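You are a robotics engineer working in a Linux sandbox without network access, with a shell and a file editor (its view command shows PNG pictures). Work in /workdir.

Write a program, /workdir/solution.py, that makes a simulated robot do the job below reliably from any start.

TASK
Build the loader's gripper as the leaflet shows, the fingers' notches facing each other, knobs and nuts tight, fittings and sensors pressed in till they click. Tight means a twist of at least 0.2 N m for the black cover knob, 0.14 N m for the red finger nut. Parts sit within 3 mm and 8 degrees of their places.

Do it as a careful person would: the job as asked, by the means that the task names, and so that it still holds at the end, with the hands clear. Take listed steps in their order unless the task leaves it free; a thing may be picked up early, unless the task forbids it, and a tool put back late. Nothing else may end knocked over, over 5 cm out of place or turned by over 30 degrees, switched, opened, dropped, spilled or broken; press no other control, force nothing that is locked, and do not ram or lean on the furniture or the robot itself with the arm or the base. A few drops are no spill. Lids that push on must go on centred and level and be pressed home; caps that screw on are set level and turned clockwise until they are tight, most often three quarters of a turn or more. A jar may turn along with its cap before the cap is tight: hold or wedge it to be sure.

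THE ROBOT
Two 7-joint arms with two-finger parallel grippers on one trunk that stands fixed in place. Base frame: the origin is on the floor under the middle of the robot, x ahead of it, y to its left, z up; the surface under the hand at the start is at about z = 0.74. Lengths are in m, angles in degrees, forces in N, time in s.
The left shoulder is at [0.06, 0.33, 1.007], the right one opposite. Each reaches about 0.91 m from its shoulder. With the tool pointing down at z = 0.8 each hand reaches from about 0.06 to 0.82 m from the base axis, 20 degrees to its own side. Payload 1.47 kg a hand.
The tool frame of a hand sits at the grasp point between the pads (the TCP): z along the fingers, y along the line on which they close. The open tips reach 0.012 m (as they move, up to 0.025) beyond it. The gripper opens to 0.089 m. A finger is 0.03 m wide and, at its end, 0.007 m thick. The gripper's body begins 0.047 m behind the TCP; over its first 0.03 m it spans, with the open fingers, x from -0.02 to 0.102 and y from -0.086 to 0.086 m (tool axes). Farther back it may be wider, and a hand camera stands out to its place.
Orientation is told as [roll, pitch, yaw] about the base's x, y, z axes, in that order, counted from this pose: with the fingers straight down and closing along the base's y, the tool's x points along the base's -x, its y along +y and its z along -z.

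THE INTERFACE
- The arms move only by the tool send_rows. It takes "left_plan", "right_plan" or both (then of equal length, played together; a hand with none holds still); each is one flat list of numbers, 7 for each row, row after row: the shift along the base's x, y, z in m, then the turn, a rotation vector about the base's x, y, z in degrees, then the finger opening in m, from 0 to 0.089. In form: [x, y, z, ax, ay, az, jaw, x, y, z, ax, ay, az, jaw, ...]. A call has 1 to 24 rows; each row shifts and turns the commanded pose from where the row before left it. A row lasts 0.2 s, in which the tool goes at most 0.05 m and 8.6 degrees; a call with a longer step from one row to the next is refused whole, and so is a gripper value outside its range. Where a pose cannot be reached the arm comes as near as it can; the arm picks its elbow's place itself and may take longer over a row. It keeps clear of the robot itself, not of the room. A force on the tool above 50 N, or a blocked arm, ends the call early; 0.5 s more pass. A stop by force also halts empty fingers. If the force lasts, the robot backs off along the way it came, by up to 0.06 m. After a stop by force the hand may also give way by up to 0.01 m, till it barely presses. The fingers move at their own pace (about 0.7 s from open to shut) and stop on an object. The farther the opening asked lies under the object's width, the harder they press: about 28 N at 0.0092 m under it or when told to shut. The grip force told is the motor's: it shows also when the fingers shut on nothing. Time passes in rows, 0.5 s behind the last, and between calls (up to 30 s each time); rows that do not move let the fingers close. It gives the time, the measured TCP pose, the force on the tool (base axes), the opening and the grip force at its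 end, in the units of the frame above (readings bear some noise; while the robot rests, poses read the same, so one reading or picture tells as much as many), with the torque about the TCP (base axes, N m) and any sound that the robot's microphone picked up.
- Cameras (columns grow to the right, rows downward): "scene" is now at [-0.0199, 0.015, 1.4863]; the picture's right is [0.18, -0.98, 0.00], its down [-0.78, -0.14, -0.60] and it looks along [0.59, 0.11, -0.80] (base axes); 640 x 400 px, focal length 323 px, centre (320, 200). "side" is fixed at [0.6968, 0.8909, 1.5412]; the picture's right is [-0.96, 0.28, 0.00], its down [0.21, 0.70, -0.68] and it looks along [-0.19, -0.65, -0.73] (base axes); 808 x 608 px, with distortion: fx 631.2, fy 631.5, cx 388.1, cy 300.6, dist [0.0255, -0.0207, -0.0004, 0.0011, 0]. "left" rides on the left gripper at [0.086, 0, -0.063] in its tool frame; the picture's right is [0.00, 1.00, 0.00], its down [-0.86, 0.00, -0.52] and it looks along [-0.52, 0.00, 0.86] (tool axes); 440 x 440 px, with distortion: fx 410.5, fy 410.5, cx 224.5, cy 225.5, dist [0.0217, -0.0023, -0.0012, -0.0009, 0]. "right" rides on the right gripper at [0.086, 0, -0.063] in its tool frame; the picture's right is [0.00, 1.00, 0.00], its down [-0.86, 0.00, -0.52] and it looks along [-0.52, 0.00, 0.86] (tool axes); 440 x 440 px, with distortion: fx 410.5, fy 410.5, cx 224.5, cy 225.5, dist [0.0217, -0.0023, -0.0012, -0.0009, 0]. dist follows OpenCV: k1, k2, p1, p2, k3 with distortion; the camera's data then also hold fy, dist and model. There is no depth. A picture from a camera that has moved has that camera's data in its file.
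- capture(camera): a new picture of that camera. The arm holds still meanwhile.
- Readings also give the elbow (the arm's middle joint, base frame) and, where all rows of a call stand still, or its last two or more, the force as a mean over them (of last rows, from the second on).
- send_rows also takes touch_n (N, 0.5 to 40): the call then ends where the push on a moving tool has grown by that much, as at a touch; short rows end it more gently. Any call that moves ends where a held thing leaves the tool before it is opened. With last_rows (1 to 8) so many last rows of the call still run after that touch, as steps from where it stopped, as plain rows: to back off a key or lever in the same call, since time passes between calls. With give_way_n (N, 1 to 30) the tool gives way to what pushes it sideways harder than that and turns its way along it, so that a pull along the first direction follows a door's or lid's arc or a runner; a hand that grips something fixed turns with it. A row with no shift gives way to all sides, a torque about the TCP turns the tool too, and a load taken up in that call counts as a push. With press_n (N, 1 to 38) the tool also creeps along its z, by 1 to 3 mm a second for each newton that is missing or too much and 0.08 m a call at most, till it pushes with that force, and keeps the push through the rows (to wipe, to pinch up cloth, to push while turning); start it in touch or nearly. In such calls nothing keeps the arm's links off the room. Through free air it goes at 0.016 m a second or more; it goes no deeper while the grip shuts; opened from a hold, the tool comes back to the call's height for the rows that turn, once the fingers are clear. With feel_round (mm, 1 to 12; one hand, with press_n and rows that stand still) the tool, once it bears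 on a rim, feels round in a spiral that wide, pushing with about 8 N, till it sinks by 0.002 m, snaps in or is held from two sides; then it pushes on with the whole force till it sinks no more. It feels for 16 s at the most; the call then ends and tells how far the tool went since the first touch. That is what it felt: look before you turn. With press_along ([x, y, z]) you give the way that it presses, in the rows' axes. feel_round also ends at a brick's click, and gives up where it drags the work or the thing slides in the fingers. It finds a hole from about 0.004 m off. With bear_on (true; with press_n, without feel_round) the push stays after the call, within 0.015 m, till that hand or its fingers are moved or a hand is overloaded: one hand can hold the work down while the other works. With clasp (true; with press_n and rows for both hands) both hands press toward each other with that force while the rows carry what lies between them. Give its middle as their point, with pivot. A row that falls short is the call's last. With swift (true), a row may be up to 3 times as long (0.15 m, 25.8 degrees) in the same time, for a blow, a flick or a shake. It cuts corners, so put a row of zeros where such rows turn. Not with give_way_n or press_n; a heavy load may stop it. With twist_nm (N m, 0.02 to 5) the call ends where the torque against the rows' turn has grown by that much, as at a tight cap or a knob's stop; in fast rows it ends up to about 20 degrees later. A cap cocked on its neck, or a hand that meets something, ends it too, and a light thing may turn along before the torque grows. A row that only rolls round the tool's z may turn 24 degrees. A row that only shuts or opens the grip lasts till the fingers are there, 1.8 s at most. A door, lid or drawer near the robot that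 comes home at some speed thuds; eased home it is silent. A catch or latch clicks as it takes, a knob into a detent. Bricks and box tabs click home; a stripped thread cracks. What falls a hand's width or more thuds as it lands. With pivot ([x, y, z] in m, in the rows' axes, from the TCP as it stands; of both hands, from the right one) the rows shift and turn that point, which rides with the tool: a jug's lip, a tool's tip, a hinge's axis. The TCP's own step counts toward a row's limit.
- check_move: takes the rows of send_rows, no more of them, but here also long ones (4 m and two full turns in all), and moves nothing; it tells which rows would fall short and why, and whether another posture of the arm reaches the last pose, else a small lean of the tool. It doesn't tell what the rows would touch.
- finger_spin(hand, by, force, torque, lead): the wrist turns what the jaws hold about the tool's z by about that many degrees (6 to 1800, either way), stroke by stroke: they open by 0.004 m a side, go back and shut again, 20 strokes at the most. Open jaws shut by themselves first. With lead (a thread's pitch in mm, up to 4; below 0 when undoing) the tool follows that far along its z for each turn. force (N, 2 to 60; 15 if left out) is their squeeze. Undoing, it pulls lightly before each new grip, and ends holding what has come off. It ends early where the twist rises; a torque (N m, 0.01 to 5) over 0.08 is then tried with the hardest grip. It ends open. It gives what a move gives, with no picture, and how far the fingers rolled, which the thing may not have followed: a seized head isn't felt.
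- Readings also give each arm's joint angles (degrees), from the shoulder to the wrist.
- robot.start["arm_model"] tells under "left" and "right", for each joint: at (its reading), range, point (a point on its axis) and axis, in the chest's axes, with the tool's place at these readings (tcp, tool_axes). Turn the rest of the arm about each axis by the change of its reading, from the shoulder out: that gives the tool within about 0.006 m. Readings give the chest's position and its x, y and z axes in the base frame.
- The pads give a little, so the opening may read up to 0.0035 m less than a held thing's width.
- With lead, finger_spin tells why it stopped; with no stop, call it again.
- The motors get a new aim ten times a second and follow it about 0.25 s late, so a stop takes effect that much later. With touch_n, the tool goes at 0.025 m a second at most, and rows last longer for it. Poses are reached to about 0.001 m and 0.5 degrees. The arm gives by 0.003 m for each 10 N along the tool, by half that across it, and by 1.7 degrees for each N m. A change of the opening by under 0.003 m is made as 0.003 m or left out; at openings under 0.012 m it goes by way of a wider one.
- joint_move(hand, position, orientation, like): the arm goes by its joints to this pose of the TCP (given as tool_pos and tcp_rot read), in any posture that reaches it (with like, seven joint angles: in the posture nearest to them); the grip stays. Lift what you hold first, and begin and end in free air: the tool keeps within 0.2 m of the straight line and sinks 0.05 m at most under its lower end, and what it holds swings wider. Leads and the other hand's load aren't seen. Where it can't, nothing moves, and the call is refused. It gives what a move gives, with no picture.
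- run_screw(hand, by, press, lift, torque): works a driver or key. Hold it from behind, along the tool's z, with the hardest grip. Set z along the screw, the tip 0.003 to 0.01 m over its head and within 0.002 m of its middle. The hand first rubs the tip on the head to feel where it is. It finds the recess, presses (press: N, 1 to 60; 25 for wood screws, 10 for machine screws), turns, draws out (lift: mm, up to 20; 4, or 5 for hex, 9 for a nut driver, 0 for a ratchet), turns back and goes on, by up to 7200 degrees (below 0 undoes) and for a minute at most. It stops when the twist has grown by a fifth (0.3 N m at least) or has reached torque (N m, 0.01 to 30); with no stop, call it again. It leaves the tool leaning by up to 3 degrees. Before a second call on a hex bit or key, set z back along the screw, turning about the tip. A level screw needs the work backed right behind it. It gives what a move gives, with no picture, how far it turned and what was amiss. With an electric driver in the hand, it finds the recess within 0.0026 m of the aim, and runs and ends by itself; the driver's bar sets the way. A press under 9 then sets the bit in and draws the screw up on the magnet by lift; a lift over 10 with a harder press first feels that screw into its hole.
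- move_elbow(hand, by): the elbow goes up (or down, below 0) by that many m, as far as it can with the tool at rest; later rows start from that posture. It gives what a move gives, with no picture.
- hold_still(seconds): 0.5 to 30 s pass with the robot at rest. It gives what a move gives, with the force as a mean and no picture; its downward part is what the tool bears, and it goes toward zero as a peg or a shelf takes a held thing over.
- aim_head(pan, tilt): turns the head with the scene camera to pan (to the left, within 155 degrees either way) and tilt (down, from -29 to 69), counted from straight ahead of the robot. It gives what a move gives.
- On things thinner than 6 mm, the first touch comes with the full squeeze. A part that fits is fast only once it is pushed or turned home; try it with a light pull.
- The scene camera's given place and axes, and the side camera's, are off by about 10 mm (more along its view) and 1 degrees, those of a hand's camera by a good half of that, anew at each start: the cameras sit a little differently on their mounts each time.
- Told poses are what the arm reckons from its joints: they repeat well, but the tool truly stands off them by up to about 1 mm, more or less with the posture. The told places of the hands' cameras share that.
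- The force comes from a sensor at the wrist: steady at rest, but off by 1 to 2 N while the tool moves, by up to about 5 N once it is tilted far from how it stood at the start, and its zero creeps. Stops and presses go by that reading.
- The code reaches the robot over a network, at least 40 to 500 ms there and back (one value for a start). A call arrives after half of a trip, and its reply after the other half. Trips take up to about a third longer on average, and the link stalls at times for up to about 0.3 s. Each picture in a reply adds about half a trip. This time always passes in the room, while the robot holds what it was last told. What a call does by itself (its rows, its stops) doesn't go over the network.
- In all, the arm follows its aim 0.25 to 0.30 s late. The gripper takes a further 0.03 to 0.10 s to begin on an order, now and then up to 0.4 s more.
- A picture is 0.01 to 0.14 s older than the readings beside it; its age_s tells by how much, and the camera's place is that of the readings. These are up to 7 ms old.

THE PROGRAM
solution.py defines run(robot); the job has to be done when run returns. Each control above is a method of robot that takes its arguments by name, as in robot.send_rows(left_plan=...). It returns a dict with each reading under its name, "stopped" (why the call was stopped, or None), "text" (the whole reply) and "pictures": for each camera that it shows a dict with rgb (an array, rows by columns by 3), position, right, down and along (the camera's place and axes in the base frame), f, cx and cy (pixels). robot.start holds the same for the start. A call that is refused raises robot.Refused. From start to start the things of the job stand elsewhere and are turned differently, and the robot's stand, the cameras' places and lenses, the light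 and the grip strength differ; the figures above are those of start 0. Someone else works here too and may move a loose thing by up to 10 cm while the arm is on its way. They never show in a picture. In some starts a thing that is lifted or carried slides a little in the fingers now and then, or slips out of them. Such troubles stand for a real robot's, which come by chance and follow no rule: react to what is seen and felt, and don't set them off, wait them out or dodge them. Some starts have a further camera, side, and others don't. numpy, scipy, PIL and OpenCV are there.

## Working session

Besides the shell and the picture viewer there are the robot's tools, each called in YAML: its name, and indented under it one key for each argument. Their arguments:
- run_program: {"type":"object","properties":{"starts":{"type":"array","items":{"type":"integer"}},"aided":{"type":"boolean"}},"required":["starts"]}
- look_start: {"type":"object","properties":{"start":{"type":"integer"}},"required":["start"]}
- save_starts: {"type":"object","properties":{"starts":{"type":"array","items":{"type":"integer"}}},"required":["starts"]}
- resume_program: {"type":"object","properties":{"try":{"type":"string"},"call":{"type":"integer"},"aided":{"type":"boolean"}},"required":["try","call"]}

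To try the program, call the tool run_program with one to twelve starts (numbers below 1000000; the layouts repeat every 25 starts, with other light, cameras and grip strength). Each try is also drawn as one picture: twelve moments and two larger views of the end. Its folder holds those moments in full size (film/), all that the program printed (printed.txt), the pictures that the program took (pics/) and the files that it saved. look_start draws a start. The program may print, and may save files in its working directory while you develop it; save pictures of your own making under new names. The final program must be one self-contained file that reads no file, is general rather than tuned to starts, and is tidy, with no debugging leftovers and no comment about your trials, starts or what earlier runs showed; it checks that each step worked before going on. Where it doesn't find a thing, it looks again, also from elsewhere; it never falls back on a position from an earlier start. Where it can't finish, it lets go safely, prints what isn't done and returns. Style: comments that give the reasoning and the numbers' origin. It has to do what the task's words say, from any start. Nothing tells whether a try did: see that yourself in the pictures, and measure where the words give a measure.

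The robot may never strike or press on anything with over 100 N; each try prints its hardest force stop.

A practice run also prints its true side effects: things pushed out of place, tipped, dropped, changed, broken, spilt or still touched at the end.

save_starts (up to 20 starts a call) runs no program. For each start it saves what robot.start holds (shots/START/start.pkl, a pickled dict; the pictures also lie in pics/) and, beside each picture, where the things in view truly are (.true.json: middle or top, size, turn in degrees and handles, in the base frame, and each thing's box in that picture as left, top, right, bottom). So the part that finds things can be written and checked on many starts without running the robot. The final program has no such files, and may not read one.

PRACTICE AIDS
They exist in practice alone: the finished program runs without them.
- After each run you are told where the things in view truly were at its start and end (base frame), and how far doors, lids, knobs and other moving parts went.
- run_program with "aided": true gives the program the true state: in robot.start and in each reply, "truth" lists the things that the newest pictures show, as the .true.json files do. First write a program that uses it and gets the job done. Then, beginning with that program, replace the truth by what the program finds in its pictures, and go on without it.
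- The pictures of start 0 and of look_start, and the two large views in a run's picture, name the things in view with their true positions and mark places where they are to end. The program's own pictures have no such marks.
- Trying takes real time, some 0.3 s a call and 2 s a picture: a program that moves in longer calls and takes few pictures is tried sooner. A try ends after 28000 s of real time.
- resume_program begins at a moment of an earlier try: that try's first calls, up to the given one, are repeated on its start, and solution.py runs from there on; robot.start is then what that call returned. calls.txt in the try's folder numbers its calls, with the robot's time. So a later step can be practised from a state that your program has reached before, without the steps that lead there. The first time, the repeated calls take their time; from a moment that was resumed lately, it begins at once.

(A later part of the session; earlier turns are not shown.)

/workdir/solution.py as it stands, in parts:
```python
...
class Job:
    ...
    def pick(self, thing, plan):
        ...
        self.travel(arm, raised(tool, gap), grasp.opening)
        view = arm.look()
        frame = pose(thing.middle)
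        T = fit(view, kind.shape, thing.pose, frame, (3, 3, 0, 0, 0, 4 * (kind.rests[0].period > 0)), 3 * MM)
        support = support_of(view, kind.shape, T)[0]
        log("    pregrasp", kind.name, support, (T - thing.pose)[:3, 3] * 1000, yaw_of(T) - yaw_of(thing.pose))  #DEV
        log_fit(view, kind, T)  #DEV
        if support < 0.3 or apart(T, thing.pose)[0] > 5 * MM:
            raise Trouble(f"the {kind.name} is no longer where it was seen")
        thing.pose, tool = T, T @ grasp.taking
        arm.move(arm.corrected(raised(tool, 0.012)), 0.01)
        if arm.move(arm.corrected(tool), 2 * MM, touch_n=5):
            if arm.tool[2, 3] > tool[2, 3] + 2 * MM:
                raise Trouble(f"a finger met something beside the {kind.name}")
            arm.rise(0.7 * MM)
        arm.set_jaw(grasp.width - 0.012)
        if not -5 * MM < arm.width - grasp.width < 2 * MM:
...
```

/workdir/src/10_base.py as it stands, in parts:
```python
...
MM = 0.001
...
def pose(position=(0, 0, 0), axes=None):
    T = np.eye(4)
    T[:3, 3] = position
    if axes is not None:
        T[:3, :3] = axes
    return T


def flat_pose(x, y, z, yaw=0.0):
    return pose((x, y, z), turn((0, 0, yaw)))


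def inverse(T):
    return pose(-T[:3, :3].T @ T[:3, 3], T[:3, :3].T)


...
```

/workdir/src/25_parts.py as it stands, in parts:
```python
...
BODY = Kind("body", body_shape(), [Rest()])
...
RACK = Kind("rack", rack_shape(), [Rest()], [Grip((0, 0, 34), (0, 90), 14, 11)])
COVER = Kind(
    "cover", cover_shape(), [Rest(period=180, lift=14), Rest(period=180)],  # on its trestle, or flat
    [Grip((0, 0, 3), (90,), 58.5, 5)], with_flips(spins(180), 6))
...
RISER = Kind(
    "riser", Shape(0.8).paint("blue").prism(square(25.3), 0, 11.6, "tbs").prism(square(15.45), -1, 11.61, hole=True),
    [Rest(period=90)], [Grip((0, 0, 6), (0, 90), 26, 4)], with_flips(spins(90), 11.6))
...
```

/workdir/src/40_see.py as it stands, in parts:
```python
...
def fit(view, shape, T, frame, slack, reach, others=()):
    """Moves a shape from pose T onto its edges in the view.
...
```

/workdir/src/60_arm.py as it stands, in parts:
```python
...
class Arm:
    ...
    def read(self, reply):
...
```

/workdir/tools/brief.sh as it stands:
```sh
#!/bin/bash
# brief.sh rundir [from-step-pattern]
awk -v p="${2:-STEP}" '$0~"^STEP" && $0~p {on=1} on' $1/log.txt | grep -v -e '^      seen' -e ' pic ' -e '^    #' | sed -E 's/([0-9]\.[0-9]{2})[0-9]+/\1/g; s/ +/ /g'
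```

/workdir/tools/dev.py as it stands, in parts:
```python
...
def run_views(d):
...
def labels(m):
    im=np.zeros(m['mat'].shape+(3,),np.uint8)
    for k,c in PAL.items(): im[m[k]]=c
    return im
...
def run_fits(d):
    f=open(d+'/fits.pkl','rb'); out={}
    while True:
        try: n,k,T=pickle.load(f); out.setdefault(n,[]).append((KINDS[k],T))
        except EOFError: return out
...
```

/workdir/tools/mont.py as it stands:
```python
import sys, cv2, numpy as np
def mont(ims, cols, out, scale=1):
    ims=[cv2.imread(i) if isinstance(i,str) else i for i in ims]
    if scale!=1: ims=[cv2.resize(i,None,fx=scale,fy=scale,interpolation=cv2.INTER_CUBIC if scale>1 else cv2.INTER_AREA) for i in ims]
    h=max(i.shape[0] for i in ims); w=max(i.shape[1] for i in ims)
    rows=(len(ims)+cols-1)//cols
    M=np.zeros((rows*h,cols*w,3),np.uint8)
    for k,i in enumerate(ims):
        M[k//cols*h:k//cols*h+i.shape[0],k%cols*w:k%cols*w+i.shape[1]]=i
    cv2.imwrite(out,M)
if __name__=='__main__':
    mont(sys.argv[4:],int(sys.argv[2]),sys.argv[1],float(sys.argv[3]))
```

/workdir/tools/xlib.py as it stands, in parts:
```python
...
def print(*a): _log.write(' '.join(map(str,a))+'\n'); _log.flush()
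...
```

run_program:
  starts: [2,3,5,6,7,8,9,10]

```text
start 2: the program ran to its end; ended at 1279 s after 610 calls; force stops 0; side effects: none; picture: runs/016_start2/film.png
truly, at the start (base frame, m): brass pinion middle [0.744, -0.091, 0.754], turned -17.0 degrees; slotted cover middle [0.681, 0.398, 0.757], turned -95.0 degrees; rack slide middle [0.556, 0.344, 0.767], turned -32.0 degrees; blue riser block middle [0.492, 0.019, 0.746], turned -76.0 degrees; notched finger middle [0.596, -0.309, 0.747], turned -138.0 degrees; rack slide middle [0.731, 0.146, 0.767], turned -85.0 degrees; blue riser block middle [0.448, -0.158, 0.746], turned 146.0 degrees; notched finger middle [0.4, 0.052, 0.747], turned -116.0 degrees; black cover knob middle [0.454, 0.432, 0.748], turned 1.0 degrees; red finger nut middle [0.765, -0.148, 0.748], turned -65.0 degrees; brass air fitting middle [0.4, -0.263, 0.748], turned -71.0 degrees; orange jaw sensor middle [0.513, -0.158, 0.748], turned -171.0 degrees; black cover knob middle [0.462, 0.486, 0.748], turned -122.0 degrees; red finger nut middle [0.685, -0.041, 0.748], turned 180.0 degrees; brass air fitting middle [0.829, -0.364, 0.748], turned -2.0 degrees; orange jaw sensor middle [0.503, -0.276, 0.748], turned 112.0 degrees
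truly, at the end (base frame, m): brass pinion middle [0.62, 0.05, 0.79], turned -6.0 degrees; slotted cover middle [0.62, 0.051, 0.791], turned 90.0 degrees; rack slide middle [0.62, 0.063, 0.803], turned 90.0 degrees; blue riser block middle [0.62, 0.1, 0.801], turned -90.0 degrees; notched finger middle [0.62, 0.009, 0.814], turned -90.0 degrees; rack slide middle [0.62, 0.033, 0.803], turned -91.0 degrees; blue riser block middle [0.62, -0.003, 0.801], turned 90.0 degrees; notched finger middle [0.621, 0.088, 0.814], turned 90.0 degrees; black cover knob middle [0.62, -0.048, 0.802], turned -99.0 degrees; red finger nut middle [0.62, -0.004, 0.83], turned -168.0 degrees; brass air fitting middle [0.57, 0.076, 0.774], turned 88.0 degrees; orange jaw sensor middle [0.57, 0.13, 0.78], turned 170.0 degrees; black cover knob middle [0.62, 0.148, 0.802], turned 125.0 degrees; red finger nut middle [0.62, 0.1, 0.83], turned -130.0 degrees; brass air fitting middle [0.57, 0.024, 0.774], turned 89.0 degrees; orange jaw sensor middle [0.57, -0.03, 0.78], turned 169.0 degrees

start 3: the program ran to its end; ended at 787 s after 371 calls; force stops 0; side effects: none; picture: runs/016_start3/film.png
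truly, at the start (base frame, m): brass pinion middle [0.492, -0.02, 0.754], turned 11.0 degrees; slotted cover middle [0.74, 0.264, 0.757], turned -94.0 degrees; rack slide middle [0.401, -0.031, 0.767], turned -10.0 degrees; blue riser block middle [0.757, 0.029, 0.746], turned -42.0 degrees; notched finger middle [0.528, -0.458, 0.747], turned 134.0 degrees; rack slide middle [0.457, 0.239, 0.767], turned -6.0 degrees; blue riser block middle [0.413, -0.2, 0.746], turned 6.0 degrees; notched finger middle [0.622, -0.44, 0.747], turned 143.0 degrees; black cover knob middle [0.834, 0.248, 0.748], turned -24.0 degrees; red finger nut middle [0.414, -0.328, 0.748], turned -130.0 degrees; brass air fitting middle [0.906, -0.322, 0.748], turned -132.0 degrees; orange jaw sensor middle [0.868, -0.437, 0.748], turned 12.0 degrees; black cover knob middle [0.544, 0.17, 0.748], turned 17.0 degrees; red finger nut middle [0.424, -0.135, 0.748], turned 16.0 degrees; brass air fitting middle [0.664, -0.248, 0.748], turned -125.0 degrees; orange jaw sensor middle [0.572, -0.309, 0.748], turned -95.0 degrees
truly, at the end (base frame, m): brass pinion middle [0.492, -0.02, 0.754], turned 11.0 degrees; slotted cover middle [0.74, 0.264, 0.757], turned -94.0 degrees; rack slide middle [0.401, -0.031, 0.767], turned -10.0 degrees; blue riser block middle [0.757, 0.029, 0.746], turned -42.0 degrees; notched finger middle [0.528, -0.458, 0.747], turned 134.0 degrees; rack slide middle [0.457, 0.239, 0.767], turned -6.0 degrees; blue riser block middle [0.413, -0.2, 0.746], turned 6.0 degrees; notched finger middle [0.622, -0.44, 0.747], turned 143.0 degrees; black cover knob middle [0.834, 0.248, 0.748], turned -24.0 degrees; red finger nut middle [0.414, -0.328, 0.748], turned -130.0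 degrees; brass air fitting middle [0.906, -0.322, 0.748], turned -132.0 degrees; orange jaw sensor middle [0.868, -0.437, 0.748], turned 12.0 degrees; black cover knob middle [0.544, 0.17, 0.748], turned 17.0 degrees; red finger nut middle [0.424, -0.135, 0.748], turned 16.0 degrees; brass air fitting middle [0.664, -0.248, 0.748], turned -125.0 degrees; orange jaw sensor middle [0.572, -0.309, 0.748], turned -95.0 degrees
the pinion could not be mounted

start 5: the program ran to its end; ended at 1160 s after 605 calls; force stops 0; side effects: none; picture: runs/016_start5/film.png
truly, at the start (base frame, m): brass pinion middle [0.517, -0.069, 0.754], turned -94.0 degrees; slotted cover middle [0.717, 0.233, 0.757], turned -88.0 degrees; rack slide middle [0.391, -0.025, 0.767], turned 19.0 degrees; blue riser block middle [0.49, -0.115, 0.746], turned 122.0 degrees; notched finger middle [0.411, -0.146, 0.747], turned -65.0 degrees; rack slide middle [0.847, 0.218, 0.767], turned -95.0 degrees; blue riser block middle [0.624, -0.239, 0.746], turned -88.0 degrees; notched finger middle [0.429, -0.253, 0.747], turned 119.0 degrees; black cover knob middle [0.62, 0.31, 0.748], turned 129.0 degrees; red finger nut middle [0.71, -0.154, 0.748], turned -58.0 degrees; brass air fitting middle [0.41, -0.418, 0.748], turned -80.0 degrees; orange jaw sensor middle [0.733, -0.459, 0.748], turned -27.0 degrees; black cover knob middle [0.73, 0.043, 0.748], turned -11.0 degrees; red finger nut middle [0.492, -0.235, 0.748], turned 49.0 degrees; brass air fitting middle [0.741, -0.025, 0.748], turned -66.0 degrees; orange jaw sensor middle [0.583, -0.322, 0.748], turned 28.0 degrees
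truly, at the end (base frame, m): brass pinion middle [0.62, -0.05, 0.79], turned -95.0 degrees; slotted cover middle [0.619, -0.049, 0.791], turned -90.0 degrees; rack slide middle [0.62, -0.066, 0.803], turned -91.0 degrees; blue riser block middle [0.62, 0.005, 0.801], turned 179.0 degrees; notched finger middle [0.62, -0.007, 0.814], turned 89.0 degrees; rack slide middle [0.62, -0.032, 0.803], turned 89.0 degrees; blue riser block middle [0.62, -0.103, 0.801], turned -90.0 degrees; notched finger middle [0.62, -0.091, 0.814], turned -90.0 degrees; black cover knob middle [0.62, 0.048, 0.802], turned 83.0 degrees; red finger nut middle [0.62, 0.005, 0.83], turned 56.0 degrees; brass air fitting middle [0.57, -0.076, 0.774], turned 90.0 degrees; orange jaw sensor middle [0.733, -0.459, 0.748], turned -27.0 degrees; black cover knob middle [0.62, -0.148, 0.802], turned -40.0 degrees; red finger nut middle [0.62, -0.103, 0.83], turned 129.0 degrees; brass air fitting middle [0.57, -0.024, 0.774], turned 93.0 degrees; orange jaw sensor middle [0.57, 0.03, 0.781], turned -179.0 degrees
the left sensor could not be mounted

start 6: the program ran to its end; ended at 901 s after 472 calls; force stops 0; side effects: lg fitting0 is still touched; picture: runs/016_start6/film.png
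truly, at the start (base frame, m): brass pinion middle [0.735, 0.012, 0.754], turned -10.0 degrees; slotted cover middle [0.712, 0.391, 0.757], turned -95.0 degrees; rack slide middle [0.449, 0.171, 0.767], turned 12.0 degrees; blue riser block middle [0.714, 0.155, 0.746], turned -70.0 degrees; notched finger middle [0.555, -0.166, 0.747], turned 154.0 degrees; rack slide middle [0.542, 0.347, 0.767], turned -84.0 degrees; blue riser block middle [0.615, -0.293, 0.746], turned -73.0 degrees; notched finger middle [0.723, -0.378, 0.747], turned -125.0 degrees; black cover knob middle [0.491, 0.505, 0.748], turned 136.0 degrees; red finger nut middle [0.541, -0.262, 0.748], turned 60.0 degrees; brass air fitting middle [0.827, -0.111, 0.748], turned -145.0 degrees; orange jaw sensor middle [0.502, 0.014, 0.748], turned -162.0 degrees; black cover knob middle [0.434, 0.357, 0.748], turned 117.0 degrees; red finger nut middle [0.42, -0.026, 0.748], turned 128.0 degrees; brass air fitting middle [0.398, -0.31, 0.748], turned 6.0 degrees; orange jaw sensor middle [0.562, -0.322, 0.748], turned -82.0 degrees
truly, at the end (base frame, m): brass pinion middle [0.62, 0.05, 0.79], turned -9.0 degrees; slotted cover middle [0.62, 0.05, 0.791], turned 90.0 degrees; rack slide middle [0.62, 0.035, 0.803], turned -91.0 degrees; blue riser block middle [0.619, 0.104, 0.801], turned -178.0 degrees; notched finger middle [0.619, 0.092, 0.814], turned 91.0 degrees; rack slide middle [0.619, 0.066, 0.803], turned 90.0 degrees; blue riser block middle [0.62, -0.003, 0.801], turned -1.0 degrees; notched finger middle [0.62, 0.01, 0.814], turned -91.0 degrees; black cover knob middle [0.62, 0.148, 0.802], turned 37.0 degrees; red finger nut middle [0.62, -0.002, 0.83], turned 5.0 degrees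; brass air fitting middle [0.832, -0.11, 0.749], turned -126.0 degrees; orange jaw sensor middle [0.502, 0.014, 0.748], turned -162.0 degrees; black cover knob middle [0.62, -0.048, 0.802], turned 34.0 degrees; red finger nut middle [0.619, 0.103, 0.83], turned -44.0 degrees; brass air fitting middle [0.398, -0.31, 0.748], turned 6.0 degrees; orange jaw sensor middle [0.562, -0.322, 0.748], turned -82.0 degrees
a part is still in the hand

start 7: the program ran to its end; ended at 186 s after 104 calls; force stops 0; side effects: lg slide0 is still touched; picture: runs/016_start7/film.png
truly, at the start (base frame, m): brass pinion middle [0.562, 0.212, 0.754], turned -166.0 degrees; slotted cover middle [0.705, 0.249, 0.757], turned -106.0 degrees; rack slide middle [0.725, 0.068, 0.767], turned -161.0 degrees; blue riser block middle [0.796, -0.325, 0.746], turned -149.0 degrees; notched finger middle [0.49, -0.027, 0.747], turned -134.0 degrees; rack slide middle [0.477, 0.184, 0.767], turned 71.0 degrees; blue riser block middle [0.475, -0.493, 0.746], turned -174.0 degrees; notched finger middle [0.548, -0.305, 0.747], turned -5.0 degrees; black cover knob middle [0.589, 0.355, 0.748], turned -19.0 degrees; red finger nut middle [0.756, -0.128, 0.748], turned 78.0 degrees; brass air fitting middle [0.622, -0.26, 0.748], turned 155.0 degrees; orange jaw sensor middle [0.718, -0.037, 0.748], turned -155.0 degrees; black cover knob middle [0.409, 0.286, 0.748], turned 92.0 degrees; red finger nut middle [0.72, -0.19, 0.748], turned -170.0 degrees; brass air fitting middle [0.478, -0.092, 0.748], turned 21.0 degrees; orange jaw sensor middle [0.37, -0.255, 0.748], turned 144.0 degrees
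truly, at the end (base frame, m): brass pinion middle [0.62, -0.05, 0.79], turned -180.0 degrees; slotted cover middle [0.705, 0.249, 0.757], turned -106.0 degrees; rack slide middle [0.619, -0.065, 0.844], turned -90.0 degrees; blue riser block middle [0.796, -0.325, 0.746], turned -149.0 degrees; notched finger middle [0.49, -0.027, 0.747], turned -134.0 degrees; rack slide middle [0.62, -0.034, 0.803], turned 90.0 degrees; blue riser block middle [0.475, -0.493, 0.746], turned -174.0 degrees; notched finger middle [0.548, -0.305, 0.747], turned -5.0 degrees; black cover knob middle [0.589, 0.355, 0.748], turned -19.0 degrees; red finger nut middle [0.756, -0.128, 0.748], turned 78.0 degrees; brass air fitting middle [0.622, -0.26, 0.748], turned 155.0 degrees; orange jaw sensor middle [0.718, -0.037, 0.748], turned -155.0 degrees; black cover knob middle [0.409, 0.286, 0.748], turned 92.0 degrees; red finger nut middle [0.72, -0.19, 0.748], turned -170.0 degrees; brass air fitting middle [0.478, -0.092, 0.748], turned 21.0 degrees; orange jaw sensor middle [0.37, -0.255, 0.748], turned 144.0 degrees
a part is still in the hand

start 8: the program ran to its end; ended at 952 s after 541 calls; force stops 0; side effects: none; picture: runs/016_start8/film.png
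truly, at the start (base frame, m): brass pinion middle [0.534, 0.092, 0.754], turned 7.0 degrees; slotted cover middle [0.749, 0.217, 0.757], turned -102.0 degrees; rack slide middle [0.741, -0.003, 0.767], turned -59.0 degrees; blue riser block middle [0.526, -0.019, 0.746], turned -92.0 degrees; notched finger middle [0.46, -0.095, 0.747], turned 61.0 degrees; rack slide middle [0.45, 0.109, 0.767], turned 39.0 degrees; blue riser block middle [0.491, -0.584, 0.746], turned 34.0 degrees; notched finger middle [0.707, -0.121, 0.747], turned -132.0 degrees; black cover knob middle [0.519, 0.216, 0.748], turned 176.0 degrees; red finger nut middle [0.427, -0.433, 0.748], turned 21.0 degrees; brass air fitting middle [0.448, -0.299, 0.748], turned -138.0 degrees; orange jaw sensor middle [0.501, -0.19, 0.748], turned 34.0 degrees; black cover knob middle [0.427, 0.263, 0.748], turned -62.0 degrees; red finger nut middle [0.625, -0.309, 0.748], turned -76.0 degrees; brass air fitting middle [0.801, -0.352, 0.748], turned -53.0 degrees; orange jaw sensor middle [0.641, -0.449, 0.748], turned 36.0 degrees
truly, at the end (base frame, m): brass pinion middle [0.62, -0.1, 0.79], turned -22.0 degrees; slotted cover middle [0.62, -0.1, 0.791], turned 90.0 degrees; rack slide middle [0.62, -0.116, 0.803], turned -91.0 degrees; blue riser block middle [0.621, -0.046, 0.801], turned -1.0 degrees; notched finger middle [0.621, -0.058, 0.814], turned 90.0 degrees; rack slide middle [0.62, -0.084, 0.803], turned 89.0 degrees; blue riser block middle [0.62, -0.153, 0.801], turned 179.0 degrees; notched finger middle [0.62, -0.141, 0.814], turned -92.0 degrees; black cover knob middle [0.62, -0.198, 0.802], turned 141.0 degrees; red finger nut middle [0.62, -0.153, 0.83], turned 57.0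 degrees; brass air fitting middle [0.57, -0.074, 0.775], turned 101.0 degrees; orange jaw sensor middle [0.501, -0.19, 0.748], turned 34.0 degrees; black cover knob middle [0.62, -0.002, 0.802], turned -86.0 degrees; red finger nut middle [0.62, -0.047, 0.83], turned -44.0 degrees; brass air fitting middle [0.801, -0.347, 0.748], turned -47.0 degrees; orange jaw sensor middle [0.641, -0.449, 0.748], turned 36.0 degrees
the left fitting could not be mounted

start 9: the program ran to its end; ended at 1187 s after 589 calls; force stops 0; side effects: lg sensor1 is still touched; picture: runs/016_start9/film.png
truly, at the start (base frame, m): brass pinion middle [0.373, 0.28, 0.754], turned 106.0 degrees; slotted cover middle [0.714, 0.357, 0.757], turned -82.0 degrees; rack slide middle [0.818, 0.334, 0.767], turned 109.0 degrees; blue riser block middle [0.554, -0.299, 0.746], turned 79.0 degrees; notched finger middle [0.634, -0.446, 0.747], turned -38.0 degrees; rack slide middle [0.533, 0.226, 0.767], turned 75.0 degrees; blue riser block middle [0.391, -0.05, 0.746], turned 74.0 degrees; notched finger middle [0.444, -0.113, 0.747], turned -20.0 degrees; black cover knob middle [0.697, 0.036, 0.748], turned 68.0 degrees; red finger nut middle [0.531, 0.107, 0.748], turned -54.0 degrees; brass air fitting middle [0.832, -0.25, 0.748], turned 90.0 degrees; orange jaw sensor middle [0.744, 0.106, 0.748], turned -65.0 degrees; black cover knob middle [0.334, 0.133, 0.748], turned -124.0 degrees; red finger nut middle [0.568, -0.136, 0.748], turned 4.0 degrees; brass air fitting middle [0.427, -0.279, 0.748], turned -116.0 degrees; orange jaw sensor middle [0.881, -0.32, 0.748], turned -101.0 degrees
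truly, at the end (base frame, m): brass pinion middle [0.619, 0.05, 0.79], turned 79.0 degrees; slotted cover middle [0.62, 0.05, 0.791], turned -90.0 degrees; rack slide middle [0.62, 0.065, 0.803], turned 89.0 degrees; blue riser block middle [0.62, -0.002, 0.801], turned 180.0 degrees; notched finger middle [0.62, 0.009, 0.814], turned -91.0 degrees; rack slide middle [0.62, 0.034, 0.803], turned -91.0 degrees; blue riser block middle [0.62, 0.103, 0.801], turned -1.0 degrees; notched finger middle [0.62, 0.091, 0.814], turned 90.0 degrees; black cover knob middle [0.62, -0.048, 0.802], turned -10.0 degrees; red finger nut middle [0.62, 0.102, 0.83], turned 163.0 degrees; brass air fitting middle [0.57, 0.076, 0.774], turned 90.0 degrees; orange jaw sensor middle [0.57, 0.13, 0.78], turned -130.0 degrees; black cover knob middle [0.62, 0.148, 0.802], turned -171.0 degrees; red finger nut middle [0.62, -0.003, 0.83], turned 23.0 degrees; brass air fitting middle [0.57, 0.024, 0.774], turned 90.0 degrees; orange jaw sensor middle [0.882, -0.317, 0.748], turned -40.0 degrees
a part is still in the hand

start 10: the program ran to its end; ended at 1091 s after 589 calls; force stops 0; side effects: none; picture: runs/016_start10/film.png
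truly, at the start (base frame, m): brass pinion middle [0.731, -0.025, 0.754], turned 63.0 degrees; slotted cover middle [0.725, 0.206, 0.757], turned -90.0 degrees; rack slide middle [0.454, 0.228, 0.767], turned -73.0 degrees; blue riser block middle [0.72, -0.075, 0.746], turned -98.0 degrees; notched finger middle [0.438, -0.095, 0.747], turned 35.0 degrees; rack slide middle [0.555, 0.124, 0.767], turned 7.0 degrees; blue riser block middle [0.731, -0.474, 0.746], turned 163.0 degrees; notched finger middle [0.556, -0.43, 0.747], turned -104.0 degrees; black cover knob middle [0.651, 0.124, 0.748], turned -51.0 degrees; red finger nut middle [0.608, -0.522, 0.748], turned -108.0 degrees; brass air fitting middle [0.422, -0.325, 0.748], turned -118.0 degrees; orange jaw sensor middle [0.642, -0.283, 0.748], turned 97.0 degrees; black cover knob middle [0.485, -0.001, 0.748], turned -135.0 degrees; red finger nut middle [0.375, -0.232, 0.748], turned -84.0 degrees; brass air fitting middle [0.497, -0.204, 0.748], turned -144.0 degrees; orange jaw sensor middle [0.721, -0.183, 0.748], turned 80.0 degrees
truly, at the end (base frame, m): brass pinion middle [0.62, -0.05, 0.79], turned 62.0 degrees; slotted cover middle [0.62, -0.05, 0.791], turned -90.0 degrees; rack slide middle [0.62, -0.034, 0.803], turned 90.0 degrees; blue riser block middle [0.62, 0.003, 0.801], turned 0.0 degrees; notched finger middle [0.62, -0.009, 0.814], turned 90.0 degrees; rack slide middle [0.62, -0.066, 0.803], turned -91.0 degrees; blue riser block middle [0.62, -0.103, 0.801], turned -90.0 degrees; notched finger middle [0.62, -0.091, 0.814], turned -90.0 degrees; black cover knob middle [0.62, 0.048, 0.802], turned -54.0 degrees; red finger nut middle [0.62, -0.103, 0.83], turned -71.0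 degrees; brass air fitting middle [0.57, -0.076, 0.774], turned 90.0 degrees; orange jaw sensor middle [0.57, -0.13, 0.78], turned 130.0 degrees; black cover knob middle [0.62, -0.148, 0.802], turned -129.0 degrees; red finger nut middle [0.62, 0.003, 0.83], turned -48.0 degrees; brass air fitting middle [0.57, -0.024, 0.774], turned 90.0 degrees; orange jaw sensor middle [0.57, 0.03, 0.78], turned 170.0 degrees
```

```bash
cd /workdir && cp solution.py /workdir/backup_016.py; for s in 2 3 5 6 7 8 9 10; do echo "== $s: $(tools/brief.sh runs/016_start$s | grep -E '^TROUBLE|SLID|felt|pressed' | sed 's/np.float64//g; s/TROUBLE/!/; s/ is no longer where it was seen/ gone/; s/pressed True.*/ok/' | cut -c1-110 | tr '\n' ';' | cut -c1-1100)"; done
```

```text
== 2:  felt [ 0.42 -0.34 0.14]; felt [-1.18 0.79 2.24]; ok; ok; ok; ok;
== 3: ! pinion no pinion was found;! pinion no pinion was found;! pinion no pinion was found;! pinion no pinion was found;
== 5:  felt [-0.39 2.29 3.03]; felt [-0.78 -2.67 0.11]; felt [-1.01 0.31 0.05];! left nut the right arm fell short; felt [-1.60 -0.30 2.62]; ok; ok; felt [-1.39 1.66 1.41];! left sensor the right arm fell short;! left sensor no way was found to take the sensor;! left sensor no way was found to take the sensor;! left sensor no way was found to take the sensor;
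== 6: ! left fitting it does not show how the fitting lies in the fingers;
== 7:  load pinion 0.72 3.19 [ 2.25 0.33 -2.23] [ 0.01 5.15 -0.00] SLID; felt [ 2.27 -1.82 2.20]; load rack 0.73 6.90 [-0.01 0.18 0.34] [ 0.07 11.39 -0.08] SLID; load rack 0.67 5.85 [ 0.75 -0.27 -1.38] [ 0.00 -11.51 -0.00] SLID; load rack 0.74 5.61 [-0.45 0.24 1.46] [ 0.04 10.85 -0.04] SLID; load rack 0.67 5.54 [ 0.74 -0.25 -1.35] [ -0.00 -10.91 0.01] SLID; load rack 0.74 4.84 [-0.69 0.31 1.69] [ 0.00 9.99 -0.03] SLID;! right rack the rack does not go in;
== 8:  felt [-0.79 1.54 3.75];! left fitting the left arm fell short;! left fitting the fingers missed the fitting;! left fitting the fingers missed the fitting;! left fitting the fingers missed the fitting;
== 9:  felt [-1.22 0.86 7.57]; felt [-0.96 1.01 0.08];! left fitting the fingers missed the fitting; ok; ok; ok;! right sensor it does not show how the sensor lies in the fingers;
== 10:  felt [ 0.47 -0.07 -0.20 ]; felt [0.62 0.08 3.38]; felt [-0.28 -1.35 -0.05]; felt [ 1.08 -2.14 -0.52]; felt [ 0.32 -0.86 0.15]; ok; felt [-0.49 -1.30 3.15]; ok; ok; ok;
```

```bash
cd /workdir && for s in 5 8; do grep -B3 'fell short' runs/016_start$s/log.txt | sed -E 's/ +/ /g' | cut -c1-260; done; grep -E 'seen pinion' runs/016_start3/log.txt | head -5; grep -A19 -m1 '^stock' runs/016_start3/log.txt | cut -d'[' -f1 | tr '\n' ';' | sed -E 's/ +/ /g'
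```

```text
 sits right notched finger (np.float64(0.857678575653283), 310) [-0.3124 -0.6523 -0.1006] [-0.1242 -0.4107 -0.4519]
STEP 10 left nut at #368 call 367 real 760
 #369 t=703.1 r 12 [ 664.9 -166.5 852.6] [-0.9, 30.6, -164.9] e [-5.1 -1.9 -7.5] F [-0.4 -0.2 -0.3] Mz 0.03 w 0.0885 [ 14 24 1 119 4 6 -4]
TROUBLE left nut the right arm fell short
--
 #604 t=1154.6 r 4 [545.1 31.8 839.6] [-0.1, -30.4, -13.6] e [-3.8 -3. -6.6] F [ 0.1 0.3 -0.3] Mz 0 w 0.025 [ 12 31 35 108 -65 47 -78]
 #605 t=1159.1 r 19 [565.7 27.7 855.4] [-0.6, 0.9, -150.0] e [-3. -3. -5.9] F [ 0.7 -0.3 -0.1] Mz 0.02 w 0 [ 14 37 27 88 -18 58 16]
 #606 t=1160.2 r 2 [564.7 28.1 829.5] [-0.6, 0.8, -149.8] e [-4. -2.6 -7.2] F [ 0.4 0.3 -0.1] Mz 0.02 w 0 [ 15 39 26 89 -19 55 16]
TROUBLE left sensor the right arm fell short
 #512 t=903.3 l 1 [549.2 -73.3 797.1] [-0.3, -28.7, -1.7] e [ 0. -0.1 0.1] F [-0.5 -0.6 0.3] Mz 0.03 w 0.0255 [ 40 34 2 106 -49 25 -98]
 #513 t=904.7 l 4 [554. -64.2 835.4] [0.2, -28.8, -0.2] e [ 4.8 9. -6.6] F [-0.6 -0.4 0.4] Mz 0.03 w 0.0255 [ 38 29 4 107 -46 29 -101]
 #514 t=908.6 l 15 [574.5 -65.1 858.7] [1.6, -0.2, 106.7] e [ 5. 8.7 -5.8] F [-0.6 -0.6 0.3] Mz -0.02 w 0 [ 36 42 2 74 0 65 -36]
TROUBLE left fitting the left arm fell short
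      seen pinion [494.1267 -21.0726 753.8969] 0 0.9429 0.8195
      seen pinion [ 667.5172 -248.3679  753.8969] 0 0.31 0.2028
      seen pinion [493.4532 -19.7116 753.8969] 0 0.9302 0.834
      seen pinion [493.4024 -20.9903 753.8969] 0 0.3069 0.2477
      seen pinion [493.9875 -20.3318 753.8969] 0 0.3601 0.3226
stock ; body 1.00 ; cover 0.70 ; fitting 0.67 ; fitting 0.57 ; knob 0.56 ; knob 0.58 ; notched finger 0.82 ; notched finger 0.80 ; nut 0.87 ; nut 0.87 ; pinion 0.83 ; rack 0.78 ; rack 0.80 ; riser 0.86 ; riser 0.84 ; sensor 0.49 ; sensor 0.54 ; wooden holder 0.68 ;STEP 0 pinion at #41 call 40 real 159;
```

```bash
cd /workdir && for s in 2 5 8 9 10; do grep -h -A2 'press_n' runs/016_start$s/log.txt | grep -v '^--' | grep -v felt | sed -E "s/ +/ /g; s/\{[^}]*\}//; s/ \[[-0-9 ]+\]//; s/the (left|right) tool went since the first touch://; s/t=[0-9.]+ //; s/stopped in row . \((left|right) hand\)//" | awk 'NR%2==1' | sed -E 's/^ (#[0-9]+ . .) \[.*\] e /\1 e/' | cut -c1-190; done; python3 - <<'EOF'
exec(open('/workdir/tools/dev.py').read())
vs=run_views('runs/016_start3'); ims=[]
for v in vs[18:20]: ims+=[v.rgb[:,:,::-1],labels(v.masks)]
cv2.imwrite('v/a.png',cv2.resize(np.hstack(ims),None,fx=.75,fy=.75))
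EOF
```

```text
 #78 l 3  [620.3 102.9 824.6] [0.0, 0.2, -179.9] e [ -0.4 -0.8 -10.8] F [ 0. 0.2 -2.3] Mz -0.01 w 0.014  [-0.0006, -0.0005, -0.0113] : it sank and bears again, or is held from two sides; the
 #496 l 3  [548.7 76.4 797.3] [-1.2, -31.2, 0.7] e [-1.7 1.4 -9.2] F [0.7 0.5 0.4] Mz -0.04 w 0.0188  [-0.0015, 0.0008, -0.0002] : it sank and bears again, or is held from two sides; the com
 #132 l 3  [619.2 -49.5 809.3] [-0.7, 0.3, 90.0] e [-1.6 1.3 -4.2] F [ 1.5 -4.4 4. ] Mz 0.3 w 0.0581  [-0.0013, 0.0012, -0.0001]
 #306 r 3  [618.1 1.5 822.8] [1.3, 0.5, -90.2] e [ -1.3 -3.1 -22.8] F [1.9 0.8 0.2] Mz 0.01 w 0.0261  [-0.0016, -0.0039, 0.0003] : it sank and bears again, or is held from two sides; the com
 #365 r 3  [618.1 -95.5 834.6] [0.7, 0.5, -89.8] e [ -1.8 -0.2 -11. ] F [6.9 2.3 6. ] Mz 0.03 w 0.0402  [-0.0019, -0.0003, 0.0002]
 #526 r 3  [547.8 -24.6 796.7] [-0.1, -30.5, 2.7] e [-2.5 -1.3 -8.8] F [1.3 1.3 0.8] Mz -0.03 w 0.0187  [-0.0021, -0.0014, -0.0008] : it sank and bears again, or is held from two sides; the 
 #602 r 3  [548.9 34.8 801.2] [0.7, -31.0, -13.9] e [-1.3 0.8 -8.6] F [3.8 3.1 6.3] Mz 0.12 w 0.0168  [-0.002, 0.0007, -0.0005]
 #511 l 3  [549.2 -73.2 797. ] [-0.3, -28.8, -1.7] e [-1.4 1.8 -6.6] F [-5.3 -6.4 7.1] Mz 0.05 w 0.0186  [-0.0012, 0.0016, -0.0008]
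 #136 l 3  [618.9 147.8 830.2] [-1.0, 1.2, 128.3] e [-1.3 0.1 -0.9] F [0.4 0.3 0.2] Mz -0.01 w 0.0267  [-0.0013, 0.0002, 0.0002] : it sank and bears again, or is held from two sides; the com
 #274 l 3  [618.4 103.6 822.6] [-1.1, 0.3, 90.0] e [ -1.1 0.4 -22.4] F [1. 0.4 1.1] Mz -0.01 w 0.026  [-0.0019, 0.0008, 0.0002] : it sank and bears again, or is held from two sides; the comm
 #80 r 3  [620.2 3. 823.9] [0.1, 0.3, 90.2] e [ -0.2 0.9 -11.1] F [-0.1 -0.5 -1.5] Mz 0 w 0.014  [-0.0005, 0.0003, -0.0115] : it sank and bears again, or is held from two sides; the commande
 #121 l 3  [619.1 -49.9 809.1] [-0.7, -0.3, 89.9] e [ 0.6 1.1 -14.6] F [0.3 1.5 0.7] Mz 0.01 w 0.058  [0.0003, 0.0014, -0.0142] : it sank and bears again, or is held from two sides; the comm
 #274 r 3  [619.7 2. 821.7] [0.0, 0.1, -89.5] e [ -1.2 -0.5 -23.4] F [-0.1 -0.1 0.3] Mz 0.02 w 0.026  [-0.0011, -0.0007, -0.0232] : it sank and bears again, or is held from two sides; the co
 #293 r 3  [ 620.8 -105.2 821.9] [0.1, 0.4, -89.9] e [ 0.4 -1. -23.9] F [-0.3 -0.4 0.7] Mz 0.02 w 0.026  [-0.0003, -0.0018, -0.0236] : it sank and bears again, or is held from two sides; the
 #330 r 3  [620.7 -97.7 834.2] [0.3, 0.1, -89.8] e [ -0.4 -0.4 -11.4] F [-0.1 -0.3 0.3] Mz 0.01 w 0.04  [-0.0003, -0.0003, -0.0113] : it sank and bears again, or is held from two sides; the 
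 #517 l 3  [550.9 -76.5 798.2] [-0.1, -30.0, 0.4] e [-0.5 -0.2 -7.5] F [-0.1 0.6 0.8] Mz -0.02 w 0.0189  [-0.0005, 0.0001, -0.0078] : it sank and bears again, or is held from two sides; the 
```

View /workdir/v/a.png

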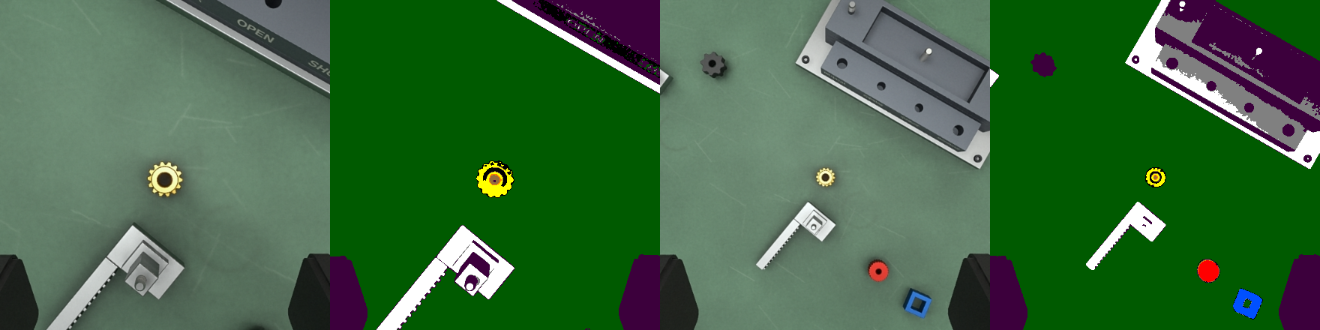

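```bash
cd /workdir && cat > /tmp/t3.py <<'EOF'
exec(open('/workdir/tools/dev.py').read())
import re
# tool-frame miss at the seat, and free-fit depth offsets of the load at the grasp and of the rack at the hover
for s in (2,5,6,8,9,10):
    d=f'runs/016_start{s}'; F=run_fits(d); vs={v.number:v for v in run_views(d)}; out=[]
    for n,fs in F.items():
        ks=[k for k,T in fs]
        if ks==[RISER,BODY,RACK]:
            v=vs[n]; (_,L),(_,B),(_,R)=fs; cov=[(COVER.shape,B@flat_pose(0,0,.048,90)),(RISER.shape,L),(BODY.shape,B)]
            R2=fit(v,RACK.shape,R,R,(5,5,5,0,0,1),2*MM,cov); L2=fit(v,RISER.shape,L,L,(5,5,5,0,0,1),2*MM)
            B2=fit(v,BODY.shape,B,pose(R[:3,3]),(5,5,5,0,0,1),2*MM,cov[:2]+[(RACK.shape,R)])
            out.append(f"{v.rec['hand'][0]} rack dz {(R2-R)[2,3]*1000:.1f} load dz {(L2-L)[2,3]*1000:.1f} body dz {(B2-B)[2,3]*1000:.1f} inhand {((inverse(v.tool)@L)[:3,3]*1000).round(1)}")
    print(s,out)
EOF
python3 /tmp/t3.py; for s in 2 5 6 8 9 10; do tools/brief.sh runs/016_start$s 'left riser' | grep -E '^ left' | head -4 | tr '\n' ' '; echo; done
```

```text
2 ['l rack dz 1.8 load dz 0.9 body dz -0.1 inhand [-0.6  0.3 26.6]', 'l rack dz 2.9 load dz 0.7 body dz -0.0 inhand [-0.1  0.2 27. ]']
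5 ['r rack dz 1.9 load dz 1.0 body dz 0.1 inhand [-0.4  0.5 26.9]', 'r rack dz 1.3 load dz 1.1 body dz -0.1 inhand [ 0.1  0.6 27. ]']
6 ['l rack dz 1.4 load dz 0.9 body dz 0.1 inhand [-0.8 -0.  26.9]', 'r rack dz 1.8 load dz 1.3 body dz -0.0 inhand [-0.2 -0.2 26.8]']
8 ['l rack dz 2.6 load dz 0.8 body dz 0.3 inhand [-0.3  0.7 27.5]', 'r rack dz 0.6 load dz 0.8 body dz -0.3 inhand [-0.3  0.4 26.4]']
9 ['l rack dz 1.5 load dz 1.0 body dz -0.0 inhand [ 0.2  0.2 26.8]', 'r rack dz 1.4 load dz 0.8 body dz -0.0 inhand [ 0.4  0.9 26.5]']
10 ['r rack dz 1.6 load dz 0.8 body dz -0.0 inhand [-0.1 -0.1 26. ]', 'r rack dz 1.5 load dz 1.4 body dz -0.0 inhand [-0.2 -0.1 26.8]']
 left [ 0.41 -0.28 0.16]  left [ 0.03 1.08 -0.19]  left [ 1.14 0.64 -0.12]  left [ 0.39 -0.00 -0.23] 
 left [ 0.51 0.42 22.91]  left [0.45 0.03 0.11]  left [ 0.38 -0.06 -0.49]  left [ 0.78 0.51 11.05] 
 left [ 0.17 0.09 -0.12]  left [ 0.10 -0.63 0.19]  left [ 0.08 0.08 -0.16]  left [ 0.04 -0.54 -0.19 ] 
 left [ 0.12 -0.21 -1.28]  left [-0.02 -0.57 -0.07]  left [ 0.08 -0.41 -0.71]  left [ 0.12 -0.43 -0.16] 
 left [ 0.13 0.61 22.48]  left [0.03 0.35 0.33]  left [ 0.05 0.14 -0.00]  left [0.40 0.26 0.00] 
 left [ 0.91 -0.85 23.34]  left [ 0.68 -1.14 23.37]  left [ 1.13 -0.70 -0.12]  left [ 0.72 -0.46 11.55] 
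```

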